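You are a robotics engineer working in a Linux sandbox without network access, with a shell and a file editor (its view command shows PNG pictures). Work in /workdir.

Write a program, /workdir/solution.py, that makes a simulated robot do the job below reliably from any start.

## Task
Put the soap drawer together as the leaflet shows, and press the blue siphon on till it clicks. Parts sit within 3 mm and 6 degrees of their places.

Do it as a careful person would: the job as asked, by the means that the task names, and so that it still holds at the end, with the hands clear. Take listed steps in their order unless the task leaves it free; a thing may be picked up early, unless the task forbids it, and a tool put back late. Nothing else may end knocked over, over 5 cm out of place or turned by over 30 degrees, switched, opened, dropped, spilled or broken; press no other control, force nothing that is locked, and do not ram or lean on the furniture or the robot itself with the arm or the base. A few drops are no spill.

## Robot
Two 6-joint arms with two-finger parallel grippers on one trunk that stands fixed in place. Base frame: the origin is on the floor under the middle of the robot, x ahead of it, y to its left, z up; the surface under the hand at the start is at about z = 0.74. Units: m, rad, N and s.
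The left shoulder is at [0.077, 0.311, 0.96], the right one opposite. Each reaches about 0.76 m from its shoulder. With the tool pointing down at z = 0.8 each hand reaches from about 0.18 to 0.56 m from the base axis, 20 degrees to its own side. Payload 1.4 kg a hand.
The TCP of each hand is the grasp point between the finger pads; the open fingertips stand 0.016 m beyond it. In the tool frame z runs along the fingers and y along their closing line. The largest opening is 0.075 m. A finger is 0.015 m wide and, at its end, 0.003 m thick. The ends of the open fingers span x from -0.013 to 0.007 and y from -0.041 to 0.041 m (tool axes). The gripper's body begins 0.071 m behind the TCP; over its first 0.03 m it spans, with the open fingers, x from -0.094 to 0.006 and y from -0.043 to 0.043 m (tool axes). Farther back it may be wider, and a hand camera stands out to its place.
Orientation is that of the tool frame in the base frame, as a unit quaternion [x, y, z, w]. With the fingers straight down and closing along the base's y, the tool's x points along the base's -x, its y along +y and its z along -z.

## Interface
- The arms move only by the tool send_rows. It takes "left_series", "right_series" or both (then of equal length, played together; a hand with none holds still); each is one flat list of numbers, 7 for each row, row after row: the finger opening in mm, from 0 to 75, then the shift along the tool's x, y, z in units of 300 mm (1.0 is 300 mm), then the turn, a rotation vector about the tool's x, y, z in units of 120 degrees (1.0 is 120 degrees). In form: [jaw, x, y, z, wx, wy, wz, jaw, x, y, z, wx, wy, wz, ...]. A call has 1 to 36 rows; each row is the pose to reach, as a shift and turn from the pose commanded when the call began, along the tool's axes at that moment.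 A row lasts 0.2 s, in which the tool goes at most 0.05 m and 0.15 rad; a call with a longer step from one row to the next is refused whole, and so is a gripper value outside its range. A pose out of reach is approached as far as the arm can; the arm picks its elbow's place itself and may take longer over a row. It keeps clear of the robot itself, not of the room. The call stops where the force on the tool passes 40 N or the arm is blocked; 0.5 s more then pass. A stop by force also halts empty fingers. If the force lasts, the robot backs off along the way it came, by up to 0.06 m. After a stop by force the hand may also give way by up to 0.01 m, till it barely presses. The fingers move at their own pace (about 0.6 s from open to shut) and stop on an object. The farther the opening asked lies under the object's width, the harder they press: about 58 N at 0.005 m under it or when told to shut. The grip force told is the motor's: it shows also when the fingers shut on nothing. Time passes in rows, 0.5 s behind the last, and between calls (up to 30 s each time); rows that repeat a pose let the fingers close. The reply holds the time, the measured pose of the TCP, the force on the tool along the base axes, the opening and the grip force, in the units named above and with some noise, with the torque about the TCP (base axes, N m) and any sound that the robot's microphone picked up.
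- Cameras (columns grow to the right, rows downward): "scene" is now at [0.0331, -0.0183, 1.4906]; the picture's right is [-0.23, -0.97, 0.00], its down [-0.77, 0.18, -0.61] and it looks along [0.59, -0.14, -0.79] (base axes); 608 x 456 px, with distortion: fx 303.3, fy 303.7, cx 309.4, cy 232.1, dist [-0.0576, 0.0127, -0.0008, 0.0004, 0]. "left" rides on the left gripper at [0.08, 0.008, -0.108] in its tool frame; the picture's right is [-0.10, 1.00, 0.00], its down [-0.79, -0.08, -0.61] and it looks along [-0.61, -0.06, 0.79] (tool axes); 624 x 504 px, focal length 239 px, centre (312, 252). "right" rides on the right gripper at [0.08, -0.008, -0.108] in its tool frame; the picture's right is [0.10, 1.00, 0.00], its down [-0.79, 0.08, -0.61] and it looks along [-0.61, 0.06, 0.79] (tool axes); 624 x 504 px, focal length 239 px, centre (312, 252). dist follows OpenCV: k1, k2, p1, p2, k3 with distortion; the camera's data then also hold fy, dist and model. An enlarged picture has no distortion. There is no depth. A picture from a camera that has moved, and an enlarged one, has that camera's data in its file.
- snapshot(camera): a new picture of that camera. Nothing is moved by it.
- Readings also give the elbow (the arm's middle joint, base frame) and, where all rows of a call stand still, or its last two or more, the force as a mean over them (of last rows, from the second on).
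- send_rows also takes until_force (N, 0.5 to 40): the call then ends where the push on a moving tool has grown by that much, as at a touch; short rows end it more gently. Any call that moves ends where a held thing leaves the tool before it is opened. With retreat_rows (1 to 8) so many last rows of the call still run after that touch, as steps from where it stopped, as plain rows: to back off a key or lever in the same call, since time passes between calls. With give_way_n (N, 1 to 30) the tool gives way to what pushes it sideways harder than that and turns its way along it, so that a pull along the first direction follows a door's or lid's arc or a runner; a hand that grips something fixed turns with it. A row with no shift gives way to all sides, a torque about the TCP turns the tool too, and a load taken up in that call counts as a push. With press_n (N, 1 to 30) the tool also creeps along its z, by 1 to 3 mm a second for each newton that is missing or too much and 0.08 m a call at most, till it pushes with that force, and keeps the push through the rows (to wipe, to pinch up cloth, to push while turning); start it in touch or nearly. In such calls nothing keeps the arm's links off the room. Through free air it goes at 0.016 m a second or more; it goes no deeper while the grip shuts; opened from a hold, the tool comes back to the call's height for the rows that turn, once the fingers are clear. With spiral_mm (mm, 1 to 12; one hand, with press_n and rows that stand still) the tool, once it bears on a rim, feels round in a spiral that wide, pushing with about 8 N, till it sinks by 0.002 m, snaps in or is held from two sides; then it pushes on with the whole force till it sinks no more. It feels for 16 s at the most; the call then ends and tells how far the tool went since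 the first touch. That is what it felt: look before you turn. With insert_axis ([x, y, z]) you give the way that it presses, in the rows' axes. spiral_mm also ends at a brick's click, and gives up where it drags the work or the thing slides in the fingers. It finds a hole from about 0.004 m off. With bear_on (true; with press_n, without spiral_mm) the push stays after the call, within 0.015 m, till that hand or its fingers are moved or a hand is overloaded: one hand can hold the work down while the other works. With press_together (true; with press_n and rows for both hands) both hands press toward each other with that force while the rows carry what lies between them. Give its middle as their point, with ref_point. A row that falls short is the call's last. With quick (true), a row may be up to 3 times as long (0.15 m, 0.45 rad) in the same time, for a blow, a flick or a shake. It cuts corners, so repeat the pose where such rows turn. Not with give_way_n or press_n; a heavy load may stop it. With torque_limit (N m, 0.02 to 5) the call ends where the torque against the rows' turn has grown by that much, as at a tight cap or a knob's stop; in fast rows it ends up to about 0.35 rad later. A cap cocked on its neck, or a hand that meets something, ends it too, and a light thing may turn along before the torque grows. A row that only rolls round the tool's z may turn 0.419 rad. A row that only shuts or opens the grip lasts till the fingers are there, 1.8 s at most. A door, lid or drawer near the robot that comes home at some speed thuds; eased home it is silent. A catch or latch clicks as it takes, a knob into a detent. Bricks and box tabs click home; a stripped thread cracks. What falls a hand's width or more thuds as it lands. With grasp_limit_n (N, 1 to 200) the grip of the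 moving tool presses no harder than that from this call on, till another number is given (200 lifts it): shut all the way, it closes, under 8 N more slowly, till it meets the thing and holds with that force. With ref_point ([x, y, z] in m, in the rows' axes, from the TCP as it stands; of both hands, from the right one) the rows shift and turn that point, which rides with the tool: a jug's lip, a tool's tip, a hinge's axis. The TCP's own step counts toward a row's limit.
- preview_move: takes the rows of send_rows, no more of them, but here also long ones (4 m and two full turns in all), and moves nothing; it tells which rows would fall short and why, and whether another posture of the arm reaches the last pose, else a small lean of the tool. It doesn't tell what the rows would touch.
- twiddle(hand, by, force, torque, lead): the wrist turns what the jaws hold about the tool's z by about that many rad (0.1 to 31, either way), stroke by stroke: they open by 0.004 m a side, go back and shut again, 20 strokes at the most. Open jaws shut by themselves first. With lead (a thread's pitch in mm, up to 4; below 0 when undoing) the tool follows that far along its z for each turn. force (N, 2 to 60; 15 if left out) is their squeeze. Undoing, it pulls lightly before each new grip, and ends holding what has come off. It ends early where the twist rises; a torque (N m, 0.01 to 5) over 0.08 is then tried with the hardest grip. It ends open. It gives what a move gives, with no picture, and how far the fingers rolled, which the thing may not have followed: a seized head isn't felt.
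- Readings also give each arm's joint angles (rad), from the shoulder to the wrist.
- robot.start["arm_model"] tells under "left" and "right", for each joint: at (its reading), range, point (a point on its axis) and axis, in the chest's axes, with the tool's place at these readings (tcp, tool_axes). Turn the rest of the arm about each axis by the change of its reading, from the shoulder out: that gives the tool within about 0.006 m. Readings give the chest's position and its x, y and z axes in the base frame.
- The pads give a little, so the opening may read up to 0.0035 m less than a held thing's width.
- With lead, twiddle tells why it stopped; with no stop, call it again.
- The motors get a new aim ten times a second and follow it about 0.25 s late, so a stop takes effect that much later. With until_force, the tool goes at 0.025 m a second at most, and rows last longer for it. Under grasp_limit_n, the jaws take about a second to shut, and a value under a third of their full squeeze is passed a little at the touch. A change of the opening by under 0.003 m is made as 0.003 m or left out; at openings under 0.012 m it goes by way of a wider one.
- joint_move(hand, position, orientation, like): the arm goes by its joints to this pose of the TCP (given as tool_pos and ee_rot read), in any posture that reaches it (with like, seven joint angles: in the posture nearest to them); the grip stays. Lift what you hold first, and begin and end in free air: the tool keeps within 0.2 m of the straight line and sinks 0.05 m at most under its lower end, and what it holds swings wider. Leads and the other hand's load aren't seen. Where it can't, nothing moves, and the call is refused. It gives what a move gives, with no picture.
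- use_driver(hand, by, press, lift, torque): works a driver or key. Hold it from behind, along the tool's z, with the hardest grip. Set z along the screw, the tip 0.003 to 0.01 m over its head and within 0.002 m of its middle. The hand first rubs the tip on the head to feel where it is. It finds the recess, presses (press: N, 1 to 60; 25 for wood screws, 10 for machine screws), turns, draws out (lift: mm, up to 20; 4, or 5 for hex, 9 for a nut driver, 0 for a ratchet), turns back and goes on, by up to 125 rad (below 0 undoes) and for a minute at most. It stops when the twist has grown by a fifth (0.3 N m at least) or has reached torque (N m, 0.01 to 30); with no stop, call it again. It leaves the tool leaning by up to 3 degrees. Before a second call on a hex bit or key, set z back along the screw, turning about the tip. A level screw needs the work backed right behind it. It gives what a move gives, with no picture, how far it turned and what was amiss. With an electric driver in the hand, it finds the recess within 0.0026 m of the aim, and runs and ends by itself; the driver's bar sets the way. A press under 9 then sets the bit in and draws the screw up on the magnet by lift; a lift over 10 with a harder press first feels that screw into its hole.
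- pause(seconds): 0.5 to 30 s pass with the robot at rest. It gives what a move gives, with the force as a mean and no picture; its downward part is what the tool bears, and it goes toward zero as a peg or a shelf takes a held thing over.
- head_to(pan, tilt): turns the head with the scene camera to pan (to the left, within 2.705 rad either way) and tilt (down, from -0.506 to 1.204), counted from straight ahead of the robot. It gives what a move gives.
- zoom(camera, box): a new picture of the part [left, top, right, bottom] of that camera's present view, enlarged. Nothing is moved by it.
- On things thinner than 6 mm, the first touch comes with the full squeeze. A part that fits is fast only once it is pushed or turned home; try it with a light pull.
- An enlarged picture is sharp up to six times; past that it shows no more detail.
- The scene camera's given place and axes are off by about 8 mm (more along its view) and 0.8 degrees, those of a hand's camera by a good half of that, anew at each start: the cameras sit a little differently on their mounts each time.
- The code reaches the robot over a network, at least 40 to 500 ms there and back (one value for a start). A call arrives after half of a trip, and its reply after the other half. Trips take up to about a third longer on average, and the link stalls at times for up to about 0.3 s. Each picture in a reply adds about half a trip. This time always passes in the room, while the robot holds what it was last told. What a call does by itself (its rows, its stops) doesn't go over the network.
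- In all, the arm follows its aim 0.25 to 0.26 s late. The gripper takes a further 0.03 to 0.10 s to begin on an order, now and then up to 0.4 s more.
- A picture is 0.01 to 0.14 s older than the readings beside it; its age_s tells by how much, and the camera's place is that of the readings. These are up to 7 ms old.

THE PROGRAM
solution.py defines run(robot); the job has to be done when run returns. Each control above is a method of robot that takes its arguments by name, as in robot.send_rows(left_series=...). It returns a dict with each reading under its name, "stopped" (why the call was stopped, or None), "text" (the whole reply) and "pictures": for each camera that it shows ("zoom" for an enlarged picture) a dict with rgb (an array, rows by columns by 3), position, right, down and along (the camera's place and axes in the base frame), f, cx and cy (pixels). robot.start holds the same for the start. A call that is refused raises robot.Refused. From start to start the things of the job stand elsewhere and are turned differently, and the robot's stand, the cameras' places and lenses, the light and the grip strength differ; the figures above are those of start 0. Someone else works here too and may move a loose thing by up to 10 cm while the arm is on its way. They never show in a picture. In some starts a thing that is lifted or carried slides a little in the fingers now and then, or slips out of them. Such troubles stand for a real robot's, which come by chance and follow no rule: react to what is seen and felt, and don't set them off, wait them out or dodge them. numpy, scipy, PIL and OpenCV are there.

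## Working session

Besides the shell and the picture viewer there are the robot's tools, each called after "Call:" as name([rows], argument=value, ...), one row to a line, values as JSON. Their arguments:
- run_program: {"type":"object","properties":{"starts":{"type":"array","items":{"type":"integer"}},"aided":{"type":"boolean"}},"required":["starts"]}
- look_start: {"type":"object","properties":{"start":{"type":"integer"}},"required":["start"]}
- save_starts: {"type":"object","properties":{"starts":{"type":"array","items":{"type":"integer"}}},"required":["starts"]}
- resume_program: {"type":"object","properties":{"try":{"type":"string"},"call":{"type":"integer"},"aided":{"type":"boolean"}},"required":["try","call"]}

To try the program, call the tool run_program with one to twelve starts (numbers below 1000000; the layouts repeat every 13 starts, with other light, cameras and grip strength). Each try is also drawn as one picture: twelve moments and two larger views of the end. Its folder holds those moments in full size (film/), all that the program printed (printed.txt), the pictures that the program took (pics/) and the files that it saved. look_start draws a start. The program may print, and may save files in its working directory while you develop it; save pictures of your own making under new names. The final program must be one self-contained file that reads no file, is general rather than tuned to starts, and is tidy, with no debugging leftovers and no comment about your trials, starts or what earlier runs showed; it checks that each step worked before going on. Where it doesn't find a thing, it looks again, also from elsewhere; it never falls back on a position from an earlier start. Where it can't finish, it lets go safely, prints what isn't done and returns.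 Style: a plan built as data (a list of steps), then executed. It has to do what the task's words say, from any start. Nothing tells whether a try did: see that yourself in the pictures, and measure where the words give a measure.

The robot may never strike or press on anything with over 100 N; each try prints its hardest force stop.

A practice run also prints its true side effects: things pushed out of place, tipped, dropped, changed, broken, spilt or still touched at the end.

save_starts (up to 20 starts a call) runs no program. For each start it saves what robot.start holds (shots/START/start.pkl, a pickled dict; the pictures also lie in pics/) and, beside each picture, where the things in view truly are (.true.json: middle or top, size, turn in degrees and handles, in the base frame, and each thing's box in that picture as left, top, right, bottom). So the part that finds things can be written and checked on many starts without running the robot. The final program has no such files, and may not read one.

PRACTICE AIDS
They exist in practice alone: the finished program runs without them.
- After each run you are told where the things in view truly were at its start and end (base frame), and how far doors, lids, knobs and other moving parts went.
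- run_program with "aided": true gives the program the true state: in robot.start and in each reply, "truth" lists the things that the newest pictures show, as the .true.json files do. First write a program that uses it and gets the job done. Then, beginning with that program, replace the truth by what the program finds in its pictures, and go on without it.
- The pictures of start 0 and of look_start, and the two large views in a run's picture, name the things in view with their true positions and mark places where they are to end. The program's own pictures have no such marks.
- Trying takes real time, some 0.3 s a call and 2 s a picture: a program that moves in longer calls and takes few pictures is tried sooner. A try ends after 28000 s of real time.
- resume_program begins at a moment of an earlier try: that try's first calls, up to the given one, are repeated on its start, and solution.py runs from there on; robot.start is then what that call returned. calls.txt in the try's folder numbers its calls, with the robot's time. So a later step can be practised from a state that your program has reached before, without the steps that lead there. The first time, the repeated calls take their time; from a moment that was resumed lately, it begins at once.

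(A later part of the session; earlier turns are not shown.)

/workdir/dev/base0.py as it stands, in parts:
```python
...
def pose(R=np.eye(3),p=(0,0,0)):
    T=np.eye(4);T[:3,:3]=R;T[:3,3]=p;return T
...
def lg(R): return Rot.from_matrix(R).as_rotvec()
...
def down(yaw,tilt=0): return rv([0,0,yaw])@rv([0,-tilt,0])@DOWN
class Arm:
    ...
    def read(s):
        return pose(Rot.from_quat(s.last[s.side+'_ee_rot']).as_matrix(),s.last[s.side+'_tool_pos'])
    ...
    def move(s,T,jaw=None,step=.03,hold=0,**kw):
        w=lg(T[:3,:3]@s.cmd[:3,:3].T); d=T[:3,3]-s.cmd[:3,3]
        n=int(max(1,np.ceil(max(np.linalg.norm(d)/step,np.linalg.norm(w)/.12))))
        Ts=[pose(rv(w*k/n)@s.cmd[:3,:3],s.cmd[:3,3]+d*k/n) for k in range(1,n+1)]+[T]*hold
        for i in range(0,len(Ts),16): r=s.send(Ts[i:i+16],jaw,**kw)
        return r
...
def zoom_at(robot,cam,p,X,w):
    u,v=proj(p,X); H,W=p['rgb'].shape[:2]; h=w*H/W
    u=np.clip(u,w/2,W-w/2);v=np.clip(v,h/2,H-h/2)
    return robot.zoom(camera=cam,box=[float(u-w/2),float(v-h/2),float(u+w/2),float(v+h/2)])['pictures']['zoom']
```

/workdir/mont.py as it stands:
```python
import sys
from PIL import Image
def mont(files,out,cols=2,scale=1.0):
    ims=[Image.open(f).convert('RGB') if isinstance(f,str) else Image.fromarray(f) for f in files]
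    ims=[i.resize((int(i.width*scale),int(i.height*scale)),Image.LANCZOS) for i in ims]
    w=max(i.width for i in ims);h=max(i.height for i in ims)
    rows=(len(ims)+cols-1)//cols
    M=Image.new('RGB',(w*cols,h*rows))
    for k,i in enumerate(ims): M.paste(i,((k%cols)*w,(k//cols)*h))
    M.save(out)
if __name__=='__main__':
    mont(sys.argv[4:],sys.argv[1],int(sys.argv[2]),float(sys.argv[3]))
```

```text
start 7: the program ran to its end; ended at 10 s after 10 calls; force stops 0; side effects: none; picture: runs/003_start7/film.png
truly, at the start (base frame, m): soap drawer tray middle [0.606, -0.003, 0.767], turned -127.0 degrees; liquid gauge middle [0.406, -0.197, 0.785], turned -63.0 degrees; drawer divider middle [0.433, -0.251, 0.785], turned -63.0 degrees; softener cover middle [0.357, 0.236, 0.752], turned 39.0 degrees; drawer front middle [0.432, 0.088, 0.779], turned 168.0 degrees; siphon middle [0.585, -0.313, 0.749], turned 166.0 degrees; slotted block middle [0.418, -0.223, 0.753], turned -63.0 degrees
truly, at the end (base frame, m): soap drawer tray middle [0.606, -0.003, 0.767], turned -127.0 degrees; liquid gauge middle [0.406, -0.197, 0.785], turned -63.0 degrees; drawer divider middle [0.433, -0.251, 0.785], turned -63.0 degrees; softener cover middle [0.357, 0.236, 0.752], turned 39.0 degrees; drawer front middle [0.432, 0.088, 0.779], turned 168.0 degrees; siphon middle [0.585, -0.313, 0.749], turned 166.0 degrees; slotted block middle [0.418, -0.223, 0.753], turned -63.0 degrees
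left_ee_rot: [-0.298, 0.954, 0.003, 0.004]
left_contact_force: [-1.0, -1.9, -1.0]
left_ft_torque: [0.02, -0.01, 0.04]
left_opening: 0.075
left_gripper_force: 0.0
left_joint angles: [-0.857, 0.093, 0.0, 1.644, 1.396, 1.573, -0.251]
left_elbow: [0.0887, 0.3339, 1.2229]
right_tool_pos: [0.2477, -0.4772, 0.9685]
right_ee_rot: [0.002, 1.0, -0.004, -0.002]
right_contact_force: [-0.5, -0.4, -0.3]
right_ft_torque: [0.0, -0.02, 0.02]
right_opening: 0.075
right_gripper_force: 0.1
right_joint angles: [-0.648, 0.073, 0.0, 1.796, 1.271, 1.58, -0.644]
right_elbow: [0.0909, -0.324, 1.2229]
left joints allow a turn about the tool's z of: [1.745, -2.443]
chest position: [0.0001, -0.0001, 0.96]
chest axes: [[1.0, 0.0, 0.0], [0.0, 1.0, 0.0], [0.0, 0.0, 1.0]]
head pan, tilt: [0.204, 0.918]
0.8640110492706299 [] time_s: 5.4
left_tool_pos: [0.2184, 0.501, 1.001]
left_ee_rot: [-0.298, 0.954, 0.003, 0.004]
left_contact_force: [-0.1, -1.2, 0.2]
left_ft_torque: [-0.01, 0.0, 0.05]
left_opening: 0.075
left_gripper_force: 0.1
left_joint angles: [-0.859, 0.093, 0.0, 1.644, 1.395, 1.573, -0.253]
left_elbow: [0.0887, 0.3339, 1.2229]
right_tool_pos: [0.2206, -0.5002, 0.9997]
right_ee_rot: [0.293, 0.956, -0.003, -0.001]
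right_contact_force: [-1.0, 0.5, -0.4]
right_ft_torque: [-0.02, -0.01, -0.03]
right_opening: 0.075
right_gripper_force: 0.0
right_joint angles: [-0.848, 0.101, 0.0, 1.641, 1.398, 1.578, -0.253]
right_elbow: [0.0908, -0.335, 1.2231]
right joints allow a turn about the tool's z of: [2.443, -1.92]
chest position: [0.0001, -0.0001, 0.96]
chest axes: [[1.0, 0.0, 0.0], [0.0, 1.0, 0.0], [0.0, 0.0, 1.0]]
head pan, tilt: [0.204, 0.918]
[] time_s: 6.8
left_tool_pos: [0.2186, 0.5011, 1.0008]
left_ee_rot: [-0.298, 0.954, 0.003, 0.004]
left_contact_force: [0.1, -0.7, 0.2]
left_ft_torque: [0.01, -0.04, 0.02]
left_opening: 0.075
left_gripper_force: 0.0
left_joint angles: [-0.859, 0.093, 0.0, 1.644, 1.395, 1.573, -0.253]
left_elbow: [0.0887, 0.3339, 1.2229]
right_tool_pos: [0.2207, -0.5002, 0.9998]
right_ee_rot: [0.292, 0.956, -0.004, 0.0]
right_contact_force: [-0.5, 0.9, 0.0]
right_ft_torque: [-0.01, -0.03, 0.04]
right_opening: 0.075
right_gripper_force: 0.1
right_joint angles: [-0.848, 0.101, 0.0, 1.641, 1.398, 1.576, -0.253]
right_elbow: [0.0908, -0.335, 1.2231]
chest position: [0.0001, -0.0001, 0.96]
chest axes: [[1.0, 0.0, 0.0], [0.0, 1.0, 0.0], [0.0, 0.0, 1.0]]
head pan, tilt: [0.0, 0.979]
0.9729688167572021
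0.6737158298492432
0.5152904987335205
0.5532805919647217
0.5505795478820801

start 8: the program crashed; ended at 9 s after 5 calls; force stops 0; side effects: none; picture: runs/003_start8/film.png
truly, at the start (base frame, m): soap drawer tray middle [0.49, 0.127, 0.767], turned -86.0 degrees; liquid gauge middle [0.457, -0.083, 0.785], turned -92.0 degrees; drawer divider middle [0.455, -0.143, 0.785], turned -92.0 degrees; softener cover middle [0.333, 0.365, 0.752], turned 157.0 degrees; drawer front middle [0.624, 0.036, 0.779], turned 19.0 degrees; siphon middle [0.318, 0.124, 0.749], turned 133.0 degrees; slotted block middle [0.456, -0.112, 0.753], turned -92.0 degrees
truly, at the end (base frame, m): soap drawer tray middle [0.49, 0.127, 0.767], turned -86.0 degrees; liquid gauge middle [0.457, -0.083, 0.785], turned -92.0 degrees; drawer divider middle [0.455, -0.143, 0.785], turned -92.0 degrees; softener cover middle [0.333, 0.365, 0.752], turned 157.0 degrees; drawer front middle [0.624, 0.036, 0.779], turned 19.0 degrees; siphon middle [0.318, 0.124, 0.749], turned 133.0 degrees
t: [-0.004, 1.0, -0.002, 0.0]
right_contact_force: [0.0, -0.9, 0.6]
right_ft_torque: [0.04, -0.01, -0.02]
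right_opening: 0.075
right_gripper_force: 0.0
right_joint angles: [0.574, 0.332, 0.0, 1.482, 1.332, 1.573, 0.569]
right_elbow: [0.149, -0.2419, 1.21]
left joints allow a turn about the tool's z of: [1.92, -2.443]
chest position: [-0.0001, 0.0, 0.96]
chest axes: [[1.0, 0.0, 0.0], [0.0, 1.0, 0.0], [0.0, 0.0, 1.0]]
head pan, tilt: [0.325, 1.018]
1.7817816734313965 [] time_s: 6.8
left_tool_pos: [0.2193, 0.4987, 0.9998]
left_ee_rot: [-0.297, 0.955, 0.003, 0.0]
left_contact_force: [-0.3, -0.5, -0.5]
left_ft_torque: [0.01, 0.01, 0.02]
left_opening: 0.075
left_gripper_force: 0.1
left_joint angles: [-0.85, 0.094, 0.0, 1.648, 1.398, 1.574, -0.244]
left_elbow: [0.0899, 0.334, 1.2229]
right_tool_pos: [0.2183, -0.5, 0.9993]
right_ee_rot: [0.3, 0.954, -0.001, 0.0]
right_contact_force: [-1.4, 1.4, -1.6]
right_ft_torque: [-0.05, 0.0, 0.03]
right_opening: 0.075
right_gripper_force: 0.1
right_joint angles: [-0.859, 0.096, 0.0, 1.648, 1.395, 1.573, -0.25]
right_elbow: [0.09, -0.3341, 1.2231]
right joints allow a turn about the tool's z of: [2.443, -1.92]
chest position: [-0.0001, 0.0, 0.96]
chest axes: [[1.0, 0.0, 0.0], [0.0, 1.0, 0.0], [0.0, 0.0, 1.0]]
head pan, tilt: [0.325, 1.018]
[] time_s: 8.4
left_tool_pos: [0.2193, 0.4987, 0.9998]
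left_ee_rot: [-0.297, 0.955, 0.003, 0.0]
left_contact_force: [-0.6, 0.2, -0.2]
left_ft_torque: [0.04, 0.03, 0.02]
left_opening: 0.075
left_gripper_force: 0.1
left_joint angles: [-0.85, 0.094, 0.0, 1.648, 1.398, 1.574, -0.246]
left_elbow: [0.0899, 0.334, 1.2229]
right_tool_pos: [0.2183, -0.5001, 0.9993]
right_ee_rot: [0.3, 0.954, -0.001, 0.0]
right_contact_force: [-0.5, 1.1, -0.6]
right_ft_torque: [-0.04, 0.01, 0.03]
right_opening: 0.075
right_gripper_force: 0.1
right_joint angles: [-0.859, 0.096, 0.0, 1.648, 1.395, 1.573, -0.25]
right_elbow: [0.09, -0.3341, 1.2231]
chest position: [-0.0001, 0.0, 0.96]
chest axes: [[1.0, 0.0, 0.0], [0.0, 1.0, 0.0], [0.0, 0.0, 1.0]]
head pan, tilt: [-0.002, 0.979]
0.6278624534606934
Traceback (most recent call last):
  File "solution.py", line 53, in run
    out[n]=zoom_at(robot,'scene',p,T[n]['centre'],w); print(time.time()-t)
                                   ~^^^
KeyError: 'slotted block'

start 9: the program ran to its end; ended at 9 s after 10 calls; force stops 0; side effects: none; picture: runs/003_start9/film.png
truly, at the start (base frame, m): soap drawer tray middle [0.42, -0.024, 0.767], turned -131.0 degrees; liquid gauge middle [0.447, -0.244, 0.785], turned -52.0 degrees; drawer divider middle [0.485, -0.291, 0.785], turned -52.0 degrees; softener cover middle [0.422, 0.175, 0.752], turned 174.0 degrees; drawer front middle [0.631, 0.287, 0.779], turned 94.0 degrees; siphon middle [0.681, -0.123, 0.749], turned 157.0 degrees; slotted block middle [0.465, -0.266, 0.753], turned -52.0 degrees
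truly, at the end (base frame, m): soap drawer tray middle [0.42, -0.024, 0.767], turned -131.0 degrees; liquid gauge middle [0.447, -0.244, 0.785], turned -52.0 degrees; drawer divider middle [0.485, -0.291, 0.785], turned -52.0 degrees; softener cover middle [0.422, 0.175, 0.752], turned 174.0 degrees; drawer front middle [0.631, 0.287, 0.779], turned 94.0 degrees; siphon middle [0.681, -0.123, 0.749], turned 157.0 degrees; slotted block middle [0.465, -0.266, 0.753], turned -52.0 degrees
0.2201, 0.4985, 0.9999]
left_ee_rot: [-0.299, 0.954, 0.001, 0.003]
left_contact_force: [-1.4, -1.5, -0.9]
left_ft_torque: [0.01, 0.02, 0.05]
left_opening: 0.0751
left_gripper_force: 0.1
left_joint angles: [-0.85, 0.094, 0.0, 1.648, 1.396, 1.571, -0.244]
left_elbow: [0.0902, 0.334, 1.2231]
right_tool_pos: [0.2574, -0.4674, 1.0243]
right_ee_rot: [0.002, 1.0, -0.004, -0.001]
right_contact_force: [-0.9, 0.2, 0.2]
right_ft_torque: [-0.02, -0.02, 0.0]
right_opening: 0.0751
right_gripper_force: 0.0
right_joint angles: [-0.602, 0.093, 0.0, 1.553, 1.492, 1.578, -0.599]
right_elbow: [0.0959, -0.3248, 1.2229]
left joints allow a turn about the tool's z of: [1.92, -2.443]
chest position: [0.0, -0.0, 0.96]
chest axes: [[1.0, 0.0, 0.0], [0.0, 1.0, 0.0], [0.0, 0.0, 1.0]]
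head pan, tilt: [-0.07, 1.052]
0.811657190322876 [] time_s: 5.1
left_tool_pos: [0.2202, 0.4987, 0.9999]
left_ee_rot: [-0.299, 0.954, 0.002, 0.002]
left_contact_force: [0.2, -0.7, -0.6]
left_ft_torque: [0.04, -0.03, 0.01]
left_opening: 0.0751
left_gripper_force: 0.1
left_joint angles: [-0.85, 0.094, 0.0, 1.648, 1.395, 1.571, -0.243]
left_elbow: [0.0902, 0.334, 1.2231]
right_tool_pos: [0.2196, -0.4999, 1.0007]
right_ee_rot: [0.292, 0.956, 0.001, -0.001]
right_contact_force: [0.5, -0.8, 1.2]
right_ft_torque: [-0.01, 0.02, 0.05]
right_opening: 0.0751
right_gripper_force: 0.1
right_joint angles: [-0.852, 0.103, 0.0, 1.635, 1.407, 1.573, -0.258]
right_elbow: [0.0908, -0.3361, 1.223]
right joints allow a turn about the tool's z of: [2.443, -1.92]
chest position: [0.0, -0.0, 0.96]
chest axes: [[1.0, 0.0, 0.0], [0.0, 1.0, 0.0], [0.0, 0.0, 1.0]]
head pan, tilt: [-0.07, 1.052]
[] time_s: 6.4
left_tool_pos: [0.2202, 0.4987, 1.0]
left_ee_rot: [-0.299, 0.954, 0.002, 0.002]
left_contact_force: [-1.3, -1.1, -0.7]
left_ft_torque: [0.02, 0.0, 0.01]
left_opening: 0.0751
left_gripper_force: 0.1
left_joint angles: [-0.85, 0.094, 0.0, 1.648, 1.395, 1.571, -0.243]
left_elbow: [0.0902, 0.334, 1.2231]
right_tool_pos: [0.2188, -0.4998, 1.0002]
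right_ee_rot: [0.293, 0.956, 0.001, -0.003]
right_contact_force: [0.3, -0.2, 0.6]
right_ft_torque: [-0.05, 0.03, 0.01]
right_opening: 0.0751
right_gripper_force: 0.1
right_joint angles: [-0.855, 0.103, 0.0, 1.637, 1.407, 1.573, -0.258]
right_elbow: [0.0908, -0.3361, 1.223]
chest position: [0.0, -0.0, 0.96]
chest axes: [[1.0, 0.0, 0.0], [0.0, 1.0, 0.0], [0.0, 0.0, 1.0]]
head pan, tilt: [0.0, 0.981]
0.6373014450073242
0.7570316791534424
0.5980515480041504
0.497971773147583
0.5443775653839111

start 10: the program ran to its end; ended at 11 s after 10 calls; force stops 0; side effects: none; picture: runs/003_start10/film.png
truly, at the start (base frame, m): soap drawer tray middle [0.599, -0.033, 0.767], turned 68.0 degrees; liquid gauge middle [0.422, -0.277, 0.785], turned -112.0 degrees; drawer divider middle [0.4, -0.333, 0.785], turned -112.0 degrees; softener cover middle [0.411, -0.003, 0.752], turned -61.0 degrees; drawer front middle [0.543, 0.212, 0.779], turned 53.0 degrees; siphon middle [0.649, -0.245, 0.749], turned -23.0 degrees; slotted block middle [0.412, -0.303, 0.753], turned -112.0 degrees
truly, at the end (base frame, m): soap drawer tray middle [0.599, -0.033, 0.767], turned 68.0 degrees; liquid gauge middle [0.422, -0.277, 0.785], turned -112.0 degrees; drawer divider middle [0.4, -0.333, 0.785], turned -112.0 degrees; softener cover middle [0.411, -0.003, 0.752], turned -61.0 degrees; drawer front middle [0.543, 0.212, 0.779], turned 53.0 degrees; siphon middle [0.649, -0.245, 0.749], turned -23.0 degrees; slotted block middle [0.412, -0.303, 0.753], turned -112.0 degrees
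4989, 1.0007]
left_ee_rot: [-0.297, 0.955, 0.004, 0.002]
left_contact_force: [-0.9, -1.7, -1.0]
left_ft_torque: [0.01, 0.01, 0.01]
left_opening: 0.075
left_gripper_force: 0.0
left_joint angles: [-0.85, 0.089, 0.0, 1.649, 1.395, 1.576, -0.246]
left_elbow: [0.0889, 0.3332, 1.2231]
right_tool_pos: [0.2442, -0.4797, 1.0105]
right_ee_rot: [0.002, 1.0, -0.004, -0.003]
right_contact_force: [-0.4, 0.2, -0.7]
right_ft_torque: [0.0, -0.01, 0.04]
right_opening: 0.075
right_gripper_force: 0.2
right_joint angles: [-0.661, 0.073, 0.0, 1.628, 1.438, 1.581, -0.658]
right_elbow: [0.0911, -0.3242, 1.2231]
left joints allow a turn about the tool's z of: [1.92, -2.443]
chest position: [0.0002, 0.0, 0.96]
chest axes: [[1.0, 0.0, 0.0], [0.0, 1.0, 0.0], [0.0, 0.0, 1.0]]
head pan, tilt: [-0.086, 0.986]
0.8618364334106445 [] time_s: 5.4
left_tool_pos: [0.2192, 0.4997, 1.0006]
left_ee_rot: [-0.297, 0.955, 0.004, 0.002]
left_contact_force: [-0.7, -1.3, 0.2]
left_ft_torque: [-0.01, 0.01, -0.01]
left_opening: 0.075
left_gripper_force: 0.1
left_joint angles: [-0.852, 0.091, 0.0, 1.646, 1.395, 1.576, -0.248]
left_elbow: [0.0889, 0.3332, 1.2231]
right_tool_pos: [0.2195, -0.4997, 1.0006]
right_ee_rot: [0.292, 0.957, -0.002, -0.001]
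right_contact_force: [0.4, -0.8, 1.2]
right_ft_torque: [0.01, 0.0, 0.02]
right_opening: 0.075
right_gripper_force: 0.2
right_joint angles: [-0.85, 0.099, 0.0, 1.641, 1.401, 1.574, -0.26]
right_elbow: [0.0901, -0.335, 1.2232]
right joints allow a turn about the tool's z of: [2.443, -1.92]
chest position: [0.0002, 0.0, 0.96]
chest axes: [[1.0, 0.0, 0.0], [0.0, 1.0, 0.0], [0.0, 0.0, 1.0]]
head pan, tilt: [-0.086, 0.986]
[] time_s: 6.8
left_tool_pos: [0.2192, 0.4997, 1.0006]
left_ee_rot: [-0.297, 0.955, 0.004, 0.003]
left_contact_force: [0.1, -0.6, -0.5]
left_ft_torque: [0.04, 0.02, -0.05]
left_opening: 0.075
left_gripper_force: 0.1
left_joint angles: [-0.852, 0.091, 0.0, 1.646, 1.395, 1.576, -0.248]
left_elbow: [0.0889, 0.3332, 1.2231]
right_tool_pos: [0.2195, -0.4996, 1.0005]
right_ee_rot: [0.292, 0.957, -0.001, -0.001]
right_contact_force: [0.6, -1.1, 0.4]
right_ft_torque: [0.02, 0.0, -0.01]
right_opening: 0.075
right_gripper_force: 0.0
right_joint angles: [-0.852, 0.099, 0.0, 1.641, 1.401, 1.573, -0.26]
right_elbow: [0.0909, -0.3352, 1.2228]
chest position: [0.0002, 0.0, 0.96]
chest axes: [[1.0, 0.0, 0.0], [0.0, 1.0, 0.0], [0.0, 0.0, 1.0]]
head pan, tilt: [0.0, 0.977]
0.7765605449676514
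0.834740161895752
0.6603446006774902
0.6321444511413574
0.6241555213928223

start 11: the program crashed; ended at 8 s after 5 calls; force stops 0; side effects: none; picture: runs/003_start11/film.png
truly, at the start (base frame, m): soap drawer tray middle [0.633, 0.101, 0.767], turned -78.0 degrees; liquid gauge middle [0.53, -0.188, 0.785], turned -117.0 degrees; drawer divider middle [0.502, -0.242, 0.785], turned -117.0 degrees; softener cover middle [0.47, 0.247, 0.752], turned -127.0 degrees; drawer front middle [0.433, 0.083, 0.779], turned -59.0 degrees; siphon middle [0.431, -0.047, 0.749], turned 179.0 degrees; slotted block middle [0.517, -0.214, 0.753], turned -117.0 degrees
truly, at the end (base frame, m): soap drawer tray middle [0.633, 0.101, 0.767], turned -78.0 degrees; liquid gauge middle [0.53, -0.188, 0.785], turned -117.0 degrees; drawer divider middle [0.502, -0.242, 0.785], turned -117.0 degrees; softener cover middle [0.47, 0.247, 0.752], turned -127.0 degrees; drawer front middle [0.433, 0.083, 0.779], turned -59.0 degrees; siphon middle [0.431, -0.047, 0.749], turned 179.0 degrees
04, -0.001]
right_contact_force: [0.1, -0.3, 0.7]
right_ft_torque: [-0.01, -0.01, 0.04]
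right_opening: 0.075
right_gripper_force: 0.0
right_joint angles: [-0.555, 0.077, 0.0, 1.623, 1.436, 1.58, -0.552]
right_elbow: [0.0938, -0.321, 1.2231]
left joints allow a turn about the tool's z of: [1.92, -2.443]
chest position: [-0.0, 0.0001, 0.9601]
chest axes: [[1.0, 0.0, 0.0], [0.0, 1.0, 0.0], [0.0, 0.0, 1.0]]
head pan, tilt: [0.312, 0.963]
0.906914234161377 [] time_s: 5.0
left_tool_pos: [0.2189, 0.4996, 0.9999]
left_ee_rot: [-0.297, 0.955, 0.0, -0.001]
left_contact_force: [-0.3, 0.3, 0.2]
left_ft_torque: [0.0, 0.02, 0.03]
left_opening: 0.075
left_gripper_force: 0.0
left_joint angles: [-0.855, 0.099, 0.0, 1.642, 1.401, 1.573, -0.253]
left_elbow: [0.0901, 0.3351, 1.2229]
right_tool_pos: [0.2187, -0.4999, 1.0005]
right_ee_rot: [0.292, 0.957, -0.003, 0.001]
right_contact_force: [0.5, -0.7, 0.5]
right_ft_torque: [0.01, 0.03, 0.01]
right_opening: 0.075
right_gripper_force: 0.1
right_joint angles: [-0.852, 0.094, 0.0, 1.644, 1.398, 1.574, -0.262]
right_elbow: [0.0901, -0.3341, 1.2231]
right joints allow a turn about the tool's z of: [2.443, -1.92]
chest position: [-0.0, 0.0001, 0.9601]
chest axes: [[1.0, 0.0, 0.0], [0.0, 1.0, 0.0], [0.0, 0.0, 1.0]]
head pan, tilt: [0.312, 0.963]
[] time_s: 6.6
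left_tool_pos: [0.2189, 0.4996, 0.9999]
left_ee_rot: [-0.297, 0.955, 0.0, -0.001]
left_contact_force: [0.4, -0.3, 0.0]
left_ft_torque: [-0.02, 0.0, -0.02]
left_opening: 0.075
left_gripper_force: 0.1
left_joint angles: [-0.855, 0.099, 0.0, 1.642, 1.401, 1.573, -0.253]
left_elbow: [0.0901, 0.3351, 1.2229]
right_tool_pos: [0.2185, -0.5, 1.0004]
right_ee_rot: [0.292, 0.957, -0.003, 0.0]
right_contact_force: [0.9, 0.1, 0.9]
right_ft_torque: [0.03, 0.0, -0.02]
right_opening: 0.075
right_gripper_force: 0.1
right_joint angles: [-0.853, 0.094, 0.0, 1.644, 1.398, 1.576, -0.262]
right_elbow: [0.0901, -0.3341, 1.2231]
chest position: [-0.0, 0.0001, 0.9601]
chest axes: [[1.0, 0.0, 0.0], [0.0, 1.0, 0.0], [0.0, 0.0, 1.0]]
head pan, tilt: [0.002, 0.981]
0.7210755348205566
Traceback (most recent call last):
  File "solution.py", line 53, in run
    out[n]=zoom_at(robot,'scene',p,T[n]['centre'],w); print(time.time()-t)
                                   ~^^^
KeyError: 'slotted block'
```

```bash
cd /workdir; ls runs runs/002*; cat runs/002*/printed.txt | head -70
```

```text
runs:
001_start0
003_start0
003_start1
003_start10
003_start11
003_start2
003_start3
003_start4
003_start5
003_start6
003_start7
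003_start8
003_start9ls: cannot access 'runs/002*': No such file or directory
cat: 'runs/002*/printed.txt': No such file or directory
```

```bash
cd /workdir/dev; cat > e2.py <<'E'
def run(robot):
    L,R=Arm(robot,'left'),Arm(robot,'right')
    T={t['name']:np.array(t['centre']) for t in robot.start['truth']}
    out=[]
    def look(a,X,yaw,tilt,dist,ws,name,offs=((0,0,0),)):
        Rt=down(yaw,tilt)
        # target on a ray 18 deg from the tool's z towards the fingers
        c=np.array([.08,0,-.108]); ray=np.array([-np.sin(.28),0,np.cos(.28)])
        p=X-Rt@(c+ray*dist)
        a.move(pose(a.cmd[:3,:3],[*a.cmd[:2,3],max(a.cmd[2,3],.93)]))
        a.move(pose(Rt,[*p[:2],max(p[2],.93)]))
        a.move(pose(Rt,p),hold=2)
        pic=robot.snapshot(camera=a.side)['pictures'][a.side]
        zs=[zoom_at(robot,a.side,pic,X+np.array(o),w) for o in offs for w in ws]
        out.append(dict(name=name,side=a.side,pic=pic,zooms=zs,read=a.read(),cmd=a.cmd.copy()))
    tr=T['soap drawer tray']
    look(R,tr,.5,.25,.24,[330],'tray0')
    look(R,tr+[-.06,-.03,0],.5,.2,.2,[200,110],'tray1',((0,0,0),(-.06,.03,.01),(.07,0,.02)))
    look(R,tr+[-.02,0,0],1.5,.1,.2,[200],'tray2',((0,0,0),(-.08,0,.01),(.08,0,.02)))
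    look(R,T['liquid gauge'],-1.0,0.1,.2,[200],'plates0')
    look(R,T['liquid gauge'],1.4,0.5,.2,[200],'plates1')
    look(R,T['siphon'],1.6,0.6,.2,[130],'siphon0')
    R.move(pose(down(-.6),[.22,-.50,1.0]))
    look(L,T['drawer front'],-1.3,0,.22,[250],'front0')
    look(L,T['drawer front']+[.07,0,0],-.2,-0.1,.22,[400],'front1')
    look(L,T['softener cover'],-.6,0.3,.2,[200],'cover0')
    look(L,T['liquid gauge'],-1.0,0.7,.22,[200],'plates2')
    look(L,tr+[-.04,0,0],-1.4,0.5,.22,[200],'tray3',((0,0,0),(-.08,0,.01),(.08,0,.02)))
    pickle.dump(out,open('data.pkl','wb'))
E
cat base0.py e2.py > ../solution.py
```

```text
(no output)
```

Call:
run_program(starts=[0], aided=true)

```text
start 0: the program ran to its end; ended at 62 s after 69 calls; force stops 0; side effects: none; picture: runs/004_start0/film.png
truly, at the start (base frame, m): soap drawer tray middle [0.547, 0.024, 0.767], turned 6.0 degrees; liquid gauge middle [0.497, -0.138, 0.785], turned -105.0 degrees; drawer divider middle [0.482, -0.197, 0.785], turned -105.0 degrees; softener cover middle [0.56, 0.213, 0.752], turned -48.0 degrees; drawer front middle [0.448, 0.189, 0.779], turned 1.0 degrees; siphon middle [0.371, -0.315, 0.749], turned 98.0 degrees; slotted block middle [0.49, -0.166, 0.753], turned -105.0 degrees
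truly, at the end (base frame, m): soap drawer tray middle [0.547, 0.024, 0.767], turned 6.0 degrees; liquid gauge middle [0.497, -0.138, 0.785], turned -105.0 degrees; drawer divider middle [0.482, -0.197, 0.785], turned -105.0 degrees; softener cover middle [0.56, 0.213, 0.752], turned -48.0 degrees; drawer front middle [0.448, 0.189, 0.779], turned 1.0 degrees; siphon middle [0.371, -0.315, 0.749], turned 98.0 degrees; slotted block middle [0.49, -0.166, 0.753], turned -105.0 degrees
```

```bash
cd /workdir; ls runs/004_start0; python3 - <<'E'
import pickle
from mont import mont
D=pickle.load(open('runs/004_start0/data.pkl','rb'))
for d in D: print(d['name'],len(d['zooms']),d['zooms'][0]['rgb'].shape,(d['read']-d['cmd'])[:3,3].round(4))
z={d['name']:[q['rgb'] for q in d['zooms']] for d in D}
mont([z['tray1'][i] for i in(0,1,3,5)]+z['tray2'][1:],'/tmp/a.png',3,1)
mont([z[k][0] for k in('plates0','plates1','plates2','siphon0','front0','cover0')],'/tmp/b.png',3,1)
E
```

```text
calls.txt
data.pkl
film
film.png
pics
printed.txt
solution.py
tray0 1 (504, 624, 3) [-0.0444 -0.0723  0.0022]
tray1 6 (504, 624, 3) [-0.0447 -0.0691  0.0083]
tray2 3 (504, 624, 3) [-0.0601 -0.0942  0.0075]
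plates0 1 (504, 624, 3) [-0.1787 -0.0367 -0.0017]
plates1 1 (504, 624, 3) [-0.1786 -0.0287 -0.0018]
siphon0 1 (504, 624, 3) [-0.1546  0.1241  0.0909]
front0 1 (504, 624, 3) [-0.0007  0.0009  0.0019]
front1 1 (504, 624, 3) [-0.0691 -0.0125 -0.001 ]
cover0 1 (504, 624, 3) [-0.0491 -0.0332  0.0013]
plates2 1 (504, 624, 3) [-0.2458  0.1308  0.0016]
tray3 3 (504, 624, 3) [-1.47e-01  5.86e-02 -1.00e-04]
```

View /tmp/a.png

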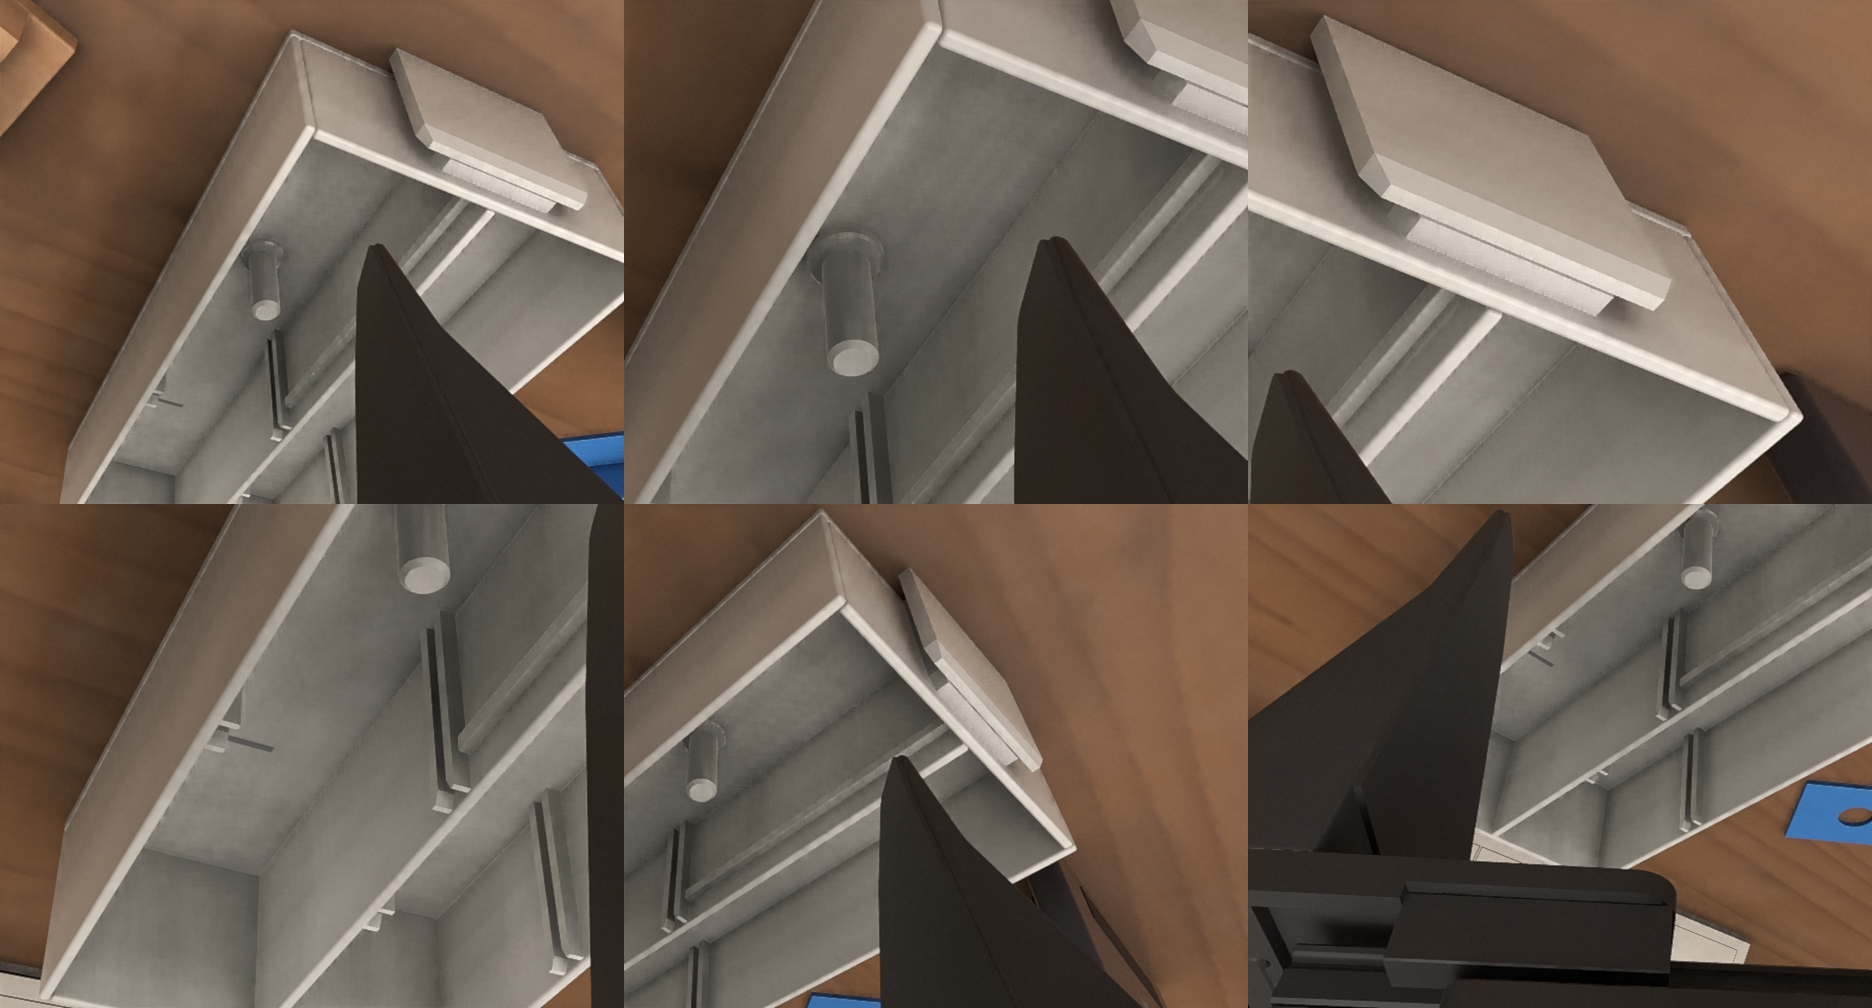

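View /tmp/b.png

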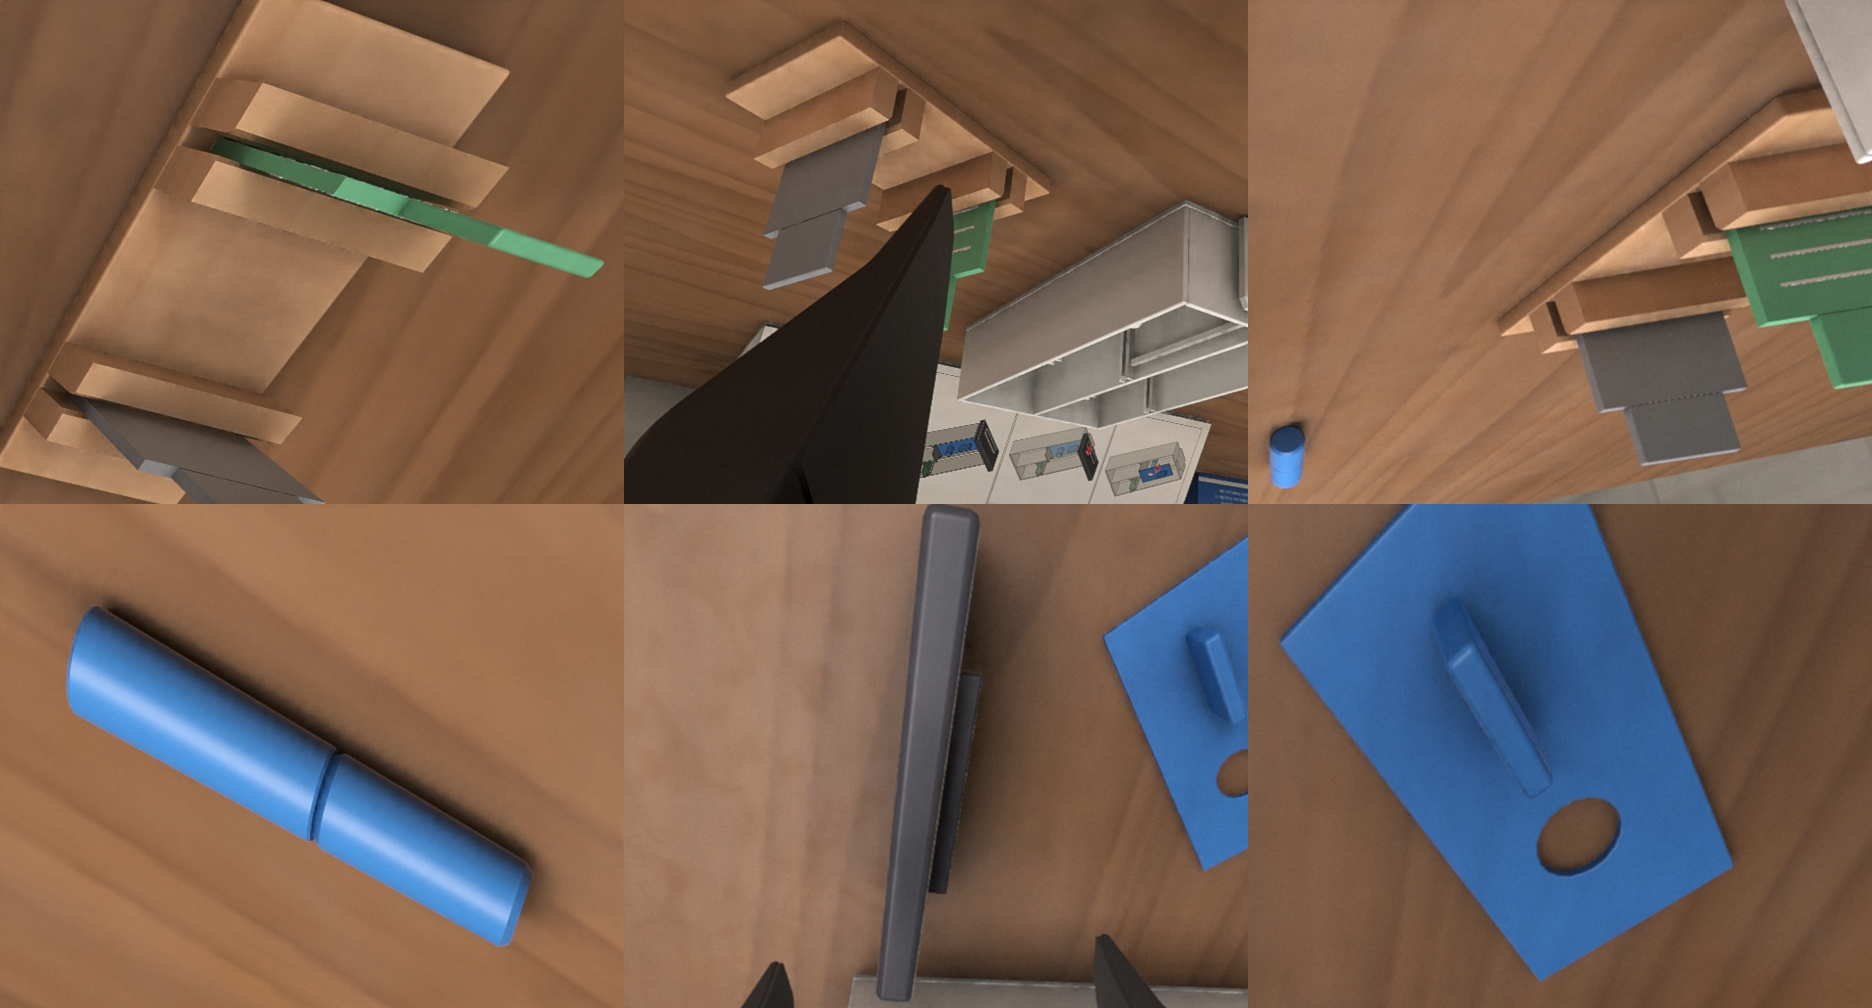

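```bash
cd /workdir/dev; cat > kin0.py <<'E'
def ik(side,T):
    T=np.asarray(T); m=np.array([1,-1 if side=='left' else 1,1.])
    x,z,p=T[...,:3,0]*m,T[...,:3,2]*m,T[...,:3,3]*m
    W=p-.166*z-.0443*x-[.06,-.3,.96]
    q1=np.arctan2(W[...,1],W[...,0]); r=np.stack([np.cos(q1),np.sin(q1),0*q1],-1); n=np.stack([-np.sin(q1),np.cos(q1),0*q1],-1)
    dot=lambda a,b:(a*b).sum(-1)
    de=-np.arcsin(np.clip(dot(z,n),-1,1)); ph=np.arctan2(dot(z,r),z[...,2])%(2*np.pi)
    a=np.hypot(W[...,0],W[...,1])-.02-.074*np.sin(ph); b=W[...,2]-.074*np.cos(ph)
    c=(a*a+b*b-.264**2-.2522**2)/(2*.264*.2522); e=np.arccos(np.clip(c,-1,1))
    q2=np.arctan2(a,b)-np.arctan2(.2522*np.sin(e),.264+.2522*np.cos(e)); q3=e+.2402
    x0=r*np.cos(ph)[...,None]-np.array([0,0,1.])*np.sin(ph)[...,None]
    q6=np.arctan2(dot(np.cross(x0,x),z),dot(x0,x))
    return np.stack([q1,q2,np.where(c>1,.24-(c-1),q3),ph-q2-q3,de+np.pi/2,q6],-1)
E
cat > e3.py <<'E'
def run(robot):
    L,R=Arm(robot,'left'),Arm(robot,'right')
    f=open('log.txt','w')
    def P(*a): print(*a,file=f,flush=True)
    def show(n,a):
        r=a.last;s=a.side
        P(n,r['time_s'],r['stopped'],'err',((a.read()-a.cmd)[:3,3]*1000).round(1),np.degrees(lg(a.read()[:3,:3]@a.cmd[:3,:3].T)).round(1),'F',r[s+'_contact_force'],r[s+'_ft_torque'],r[s+'_opening'],r[s+'_gripper_force'])
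    for a in(L,R): P(ik(a.side,a.read()),a.last[a.side+'_joint angles'])
    T={t['name']:t for t in robot.start['truth']}
    t=T['soap drawer tray']; yaw=np.radians(t['yaw']); c=np.array(t['centre'])
    G=pose(down(yaw,.1),c+[0,0,.028]); P(ik('right',G))
    up=lambda T,h:pose(T[:3,:3],T[:3,3]+[0,0,h])
    R.move(up(G,.08),jaw=40,hold=2);show('hover',R)
    R.move(G,hold=2);show('at',R)
    R.move(G,jaw=0,hold=4);show('shut',R)
    R.move(up(G,.06),hold=3,step=.01);show('lift',R)
    robot.snapshot(camera='scene')
    G2=pose(down(yaw+.9,.1),G[:3,3]+[-.05,-.08,0]); P(ik('right',G2))
    R.move(up(G2,.06),hold=3,step=.01);show('moved',R)
    R.move(up(G2,-.02),until_force=8,step=.005);show('down',R); P(R.last['text'])
    R.cmd=R.read()
    R.move(R.cmd,hold=3);show('still',R)
    R.move(R.cmd,jaw=30,hold=3);show('open',R)
    R.move(up(R.cmd,.1),hold=3);show('up',R)
    rng=np.random.default_rng(0)
    for k in range(12):
        d=rng.normal(size=3)*.001
        p0=R.read()[:3,3]
        R.move(pose(R.cmd[:3,:3],R.cmd[:3,3]+d),hold=1);show('small %s got %s'%((d*1000).round(1),((R.read()[:3,3]-p0)*1000).round(1)),R)
    R.move(pose(down(-.6),[.22,-.50,1.0]))
E
cat base0.py kin0.py e3.py > ../solution.py
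```

```text
(no output)
```

Call:
run_program(starts=[3], aided=true)

```text
start 3: the program ran to its end; ended at 44 s after 24 calls; force stops 0; side effects: none; picture: runs/005_start3/film.png
truly, at the start (base frame, m): soap drawer tray middle [0.388, -0.025, 0.767], turned 2.0 degrees; liquid gauge middle [0.558, -0.199, 0.785], turned -56.0 degrees; drawer divider middle [0.591, -0.249, 0.785], turned -56.0 degrees; softener cover middle [0.477, 0.161, 0.752], turned -1.0 degrees; drawer front middle [0.53, 0.313, 0.779], turned 64.0 degrees; siphon middle [0.494, -0.344, 0.749], turned -136.0 degrees
truly, at the end (base frame, m): soap drawer tray middle [0.34, -0.115, 0.767], turned 53.0 degrees; liquid gauge middle [0.558, -0.199, 0.785], turned -56.0 degrees; drawer divider middle [0.591, -0.249, 0.785], turned -56.0 degrees; softener cover middle [0.477, 0.161, 0.752], turned -1.0 degrees; drawer front middle [0.53, 0.313, 0.779], turned 64.0 degrees; siphon middle [0.494, -0.344, 0.749], turned -136.0 degrees
STOP stopped in row 14 (right hand): the force on the tool changed by as much as was asked; the commanded pose now lies on the row's line, as far along as the tool got
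```

```bash
cd /workdir; cat $(ls -d runs/*/ | tail -1)log.txt | grep -v "^left_\|chest\|elbow"
```

```text
[-0.5814  0.0681  1.7068  1.3617  1.5747 -0.5754] [-0.581, 0.066, 0.0, 1.707, 1.363, 1.576, -0.576]
[-0.5729  0.0851  1.5544  1.4961  1.5764 -0.5689] [-0.574, 0.084, 0.0, 1.553, 1.497, 1.576, -0.571]
[0.6601 0.8209 1.4046 0.8349 1.6293 0.6228]
hover 5.1 None err [-1.7  2.2  0. ] [0.6 0.1 0.2] F [-1.8, -1.5, 0.2] [0.03, 0.02, 0.0] 0.04 0.1
at 7.0 None err [-0.6  2.4  2.1] [0.3 0.5 0.1] F [-0.1, 0.0, 1.3] [0.05, 0.01, 0.02] 0.04 0.1
shut 9.2 None err [-1.   4.1  2.2] [0.5 0.2 0.1] F [0.6, -0.8, 4.0] [0.39, -0.14, -0.04] 0.0067 53.1
lift 11.8 None err [ 0.5  1.8 -3.8] [0.1 0.1 0.1] F [0.3, -0.1, -3.1] [0.03, -0.01, 0.02] 0.0067 53.5
[ 0.6356  0.5366  1.9047  0.6047  1.5414 -0.2979]
moved 15.7 None err [-0.1 -0.5 -2.3] [-0.1  0.1 -0. ] F [1.5, 0.3, -2.6] [-0.02, -0.02, -0.03] 0.0067 53.5
down 19.4 stopped in row 14 (right hand): the force on the tool changed by as much as was asked; the commanded pose now lies on the row's line, as far along as the tool got err [ 1.3  2.3 19.8] [ 0.4 -0.5  0.1] F [-2.1, -0.5, 0.1] [0.27, -0.1, 0.02] 0.0067 52.9
time_s: 19.4
right_tool_pos: [0.3393, -0.1027, 0.7948]
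right_ee_rot: [-0.451, 0.891, 0.024, 0.05]
right_contact_force: [-2.1, -0.5, 0.1]
right_ft_torque: [0.27, -0.1, 0.02]
right_opening: 0.0067
right_gripper_force: 52.9
right_joint angles: [0.637, 0.532, 0.0, 1.908, 0.592, 1.539, -0.297]
right joints allow a turn about the tool's z of: [2.443, -1.745]
head pan, tilt: [-0.106, 1.169]
stopped in row 14 (right hand): the force on the tool changed by as much as was asked; the commanded pose now lies on the row's line, as far along as the tool got
still 21.0 None err [ 0.1 -0.4  0.1] [ 0.1  0.1 -0.1] F [-1.3, -0.7, 0.6] [0.24, -0.07, 0.03] 0.0067 53.1
open 22.8 None err [-1.1 -1.3  0.3] [-0.1  0.5 -0.1] F [-0.5, 0.0, -0.3] [0.03, 0.0, -0.03] 0.0298 0.1
up 25.0 None err [ 0.7 -0.9 -0.8] [-0.3  0.6 -0.1] F [-0.3, -0.1, -0.3] [0.03, -0.01, -0.01] 0.0298 0.1
small [ 0.1 -0.1  0.6] got [ 0.1 -0.3  0.2] 26.3 None err [ 0.7 -1.1 -1.2] [-0.3  0.6 -0.2] F [0.5, -0.1, -1.1] [-0.01, 0.0, -0.02] 0.0298 0.0
small [ 0.1 -0.5  0.4] got [0. 0. 0.] 27.5 None err [ 0.6 -0.5 -1.6] [-0.3  0.6 -0.2] F [0.4, 0.3, -0.3] [0.05, -0.02, 0.01] 0.0298 0.1
small [ 1.3  0.9 -0.7] got [ 0.1  0.3 -0.1] 28.8 None err [-0.6 -1.2 -1. ] [-0.3  0.6 -0.1] F [0.1, -0.4, -0.4] [0.02, -0.03, 0.04] 0.0298 0.1
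small [-1.3 -0.6  0. ] got [-1.3 -0.7 -0.3] 30.0 None err [-0.7 -1.3 -1.3] [-0.4  0.8 -0.1] F [1.3, 0.2, -0.4] [0.01, 0.01, 0.01] 0.0298 0.0
small [-2.3 -0.2 -1.2] got [-2.5 -1.3 -1.5] 31.3 None err [-0.8 -2.3 -1.6] [-0.4  0.8 -0.1] F [0.7, 1.9, -0.2] [-0.03, -0.01, -0.02] 0.0298 0.0
small [-0.7 -0.5 -0.3] got [-1.1 -0.9 -0.2] 32.5 None err [-1.2 -2.7 -1.5] [-0.5  0.9 -0.1] F [0.7, 1.4, -0.3] [0.01, -0.01, 0.01] 0.0298 0.1
small [ 0.4  1.  -0.1] got [-0.5  1.   0. ] 33.8 None err [-2.1 -2.7 -1.3] [-0.6  0.9 -0.1] F [-0.6, -0.7, -0.2] [-0.02, -0.02, -0.03] 0.0298 0.1
small [ 1.4 -0.7  0.4] got [2.7 0.6 1.8] 35.0 None err [-0.8 -1.5  0.1] [-0.3  0.6 -0.1] F [-1.1, -0.4, 0.0] [-0.03, 0.01, 0.02] 0.0298 0.0
small [ 0.9  0.1 -0.7] got [ 0.   0.1 -0.3] 36.2 None err [-1.7 -1.5  0.5] [-0.3  0.6 -0.1] F [-1.1, -1.3, 0.0] [0.03, 0.0, -0.05] 0.0298 0.1
small [-0.9 -0.5  0.2] got [-0.1  0.   0. ] 37.4 None err [-0.9 -1.   0.3] [-0.3  0.6 -0.1] F [-0.5, -1.2, 0.5] [-0.01, -0.04, -0.01] 0.0298 0.0
small [-1.  -0.2 -0.2] got [-1.3 -0.4 -1.2] 38.7 None err [-1.2 -1.2 -0.7] [-0.4  0.8 -0.1] F [1.1, 0.5, 0.1] [-0.01, 0.02, 0.0] 0.0298 0.0
small [0.5 0.2 0.4] got [ 0.3 -0.4  0. ] 39.9 None err [-1.4 -1.8 -1.1] [-0.4  0.8 -0.1] F [0.2, 0.0, -0.2] [-0.01, 0.02, -0.03] 0.0298 0.0
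```

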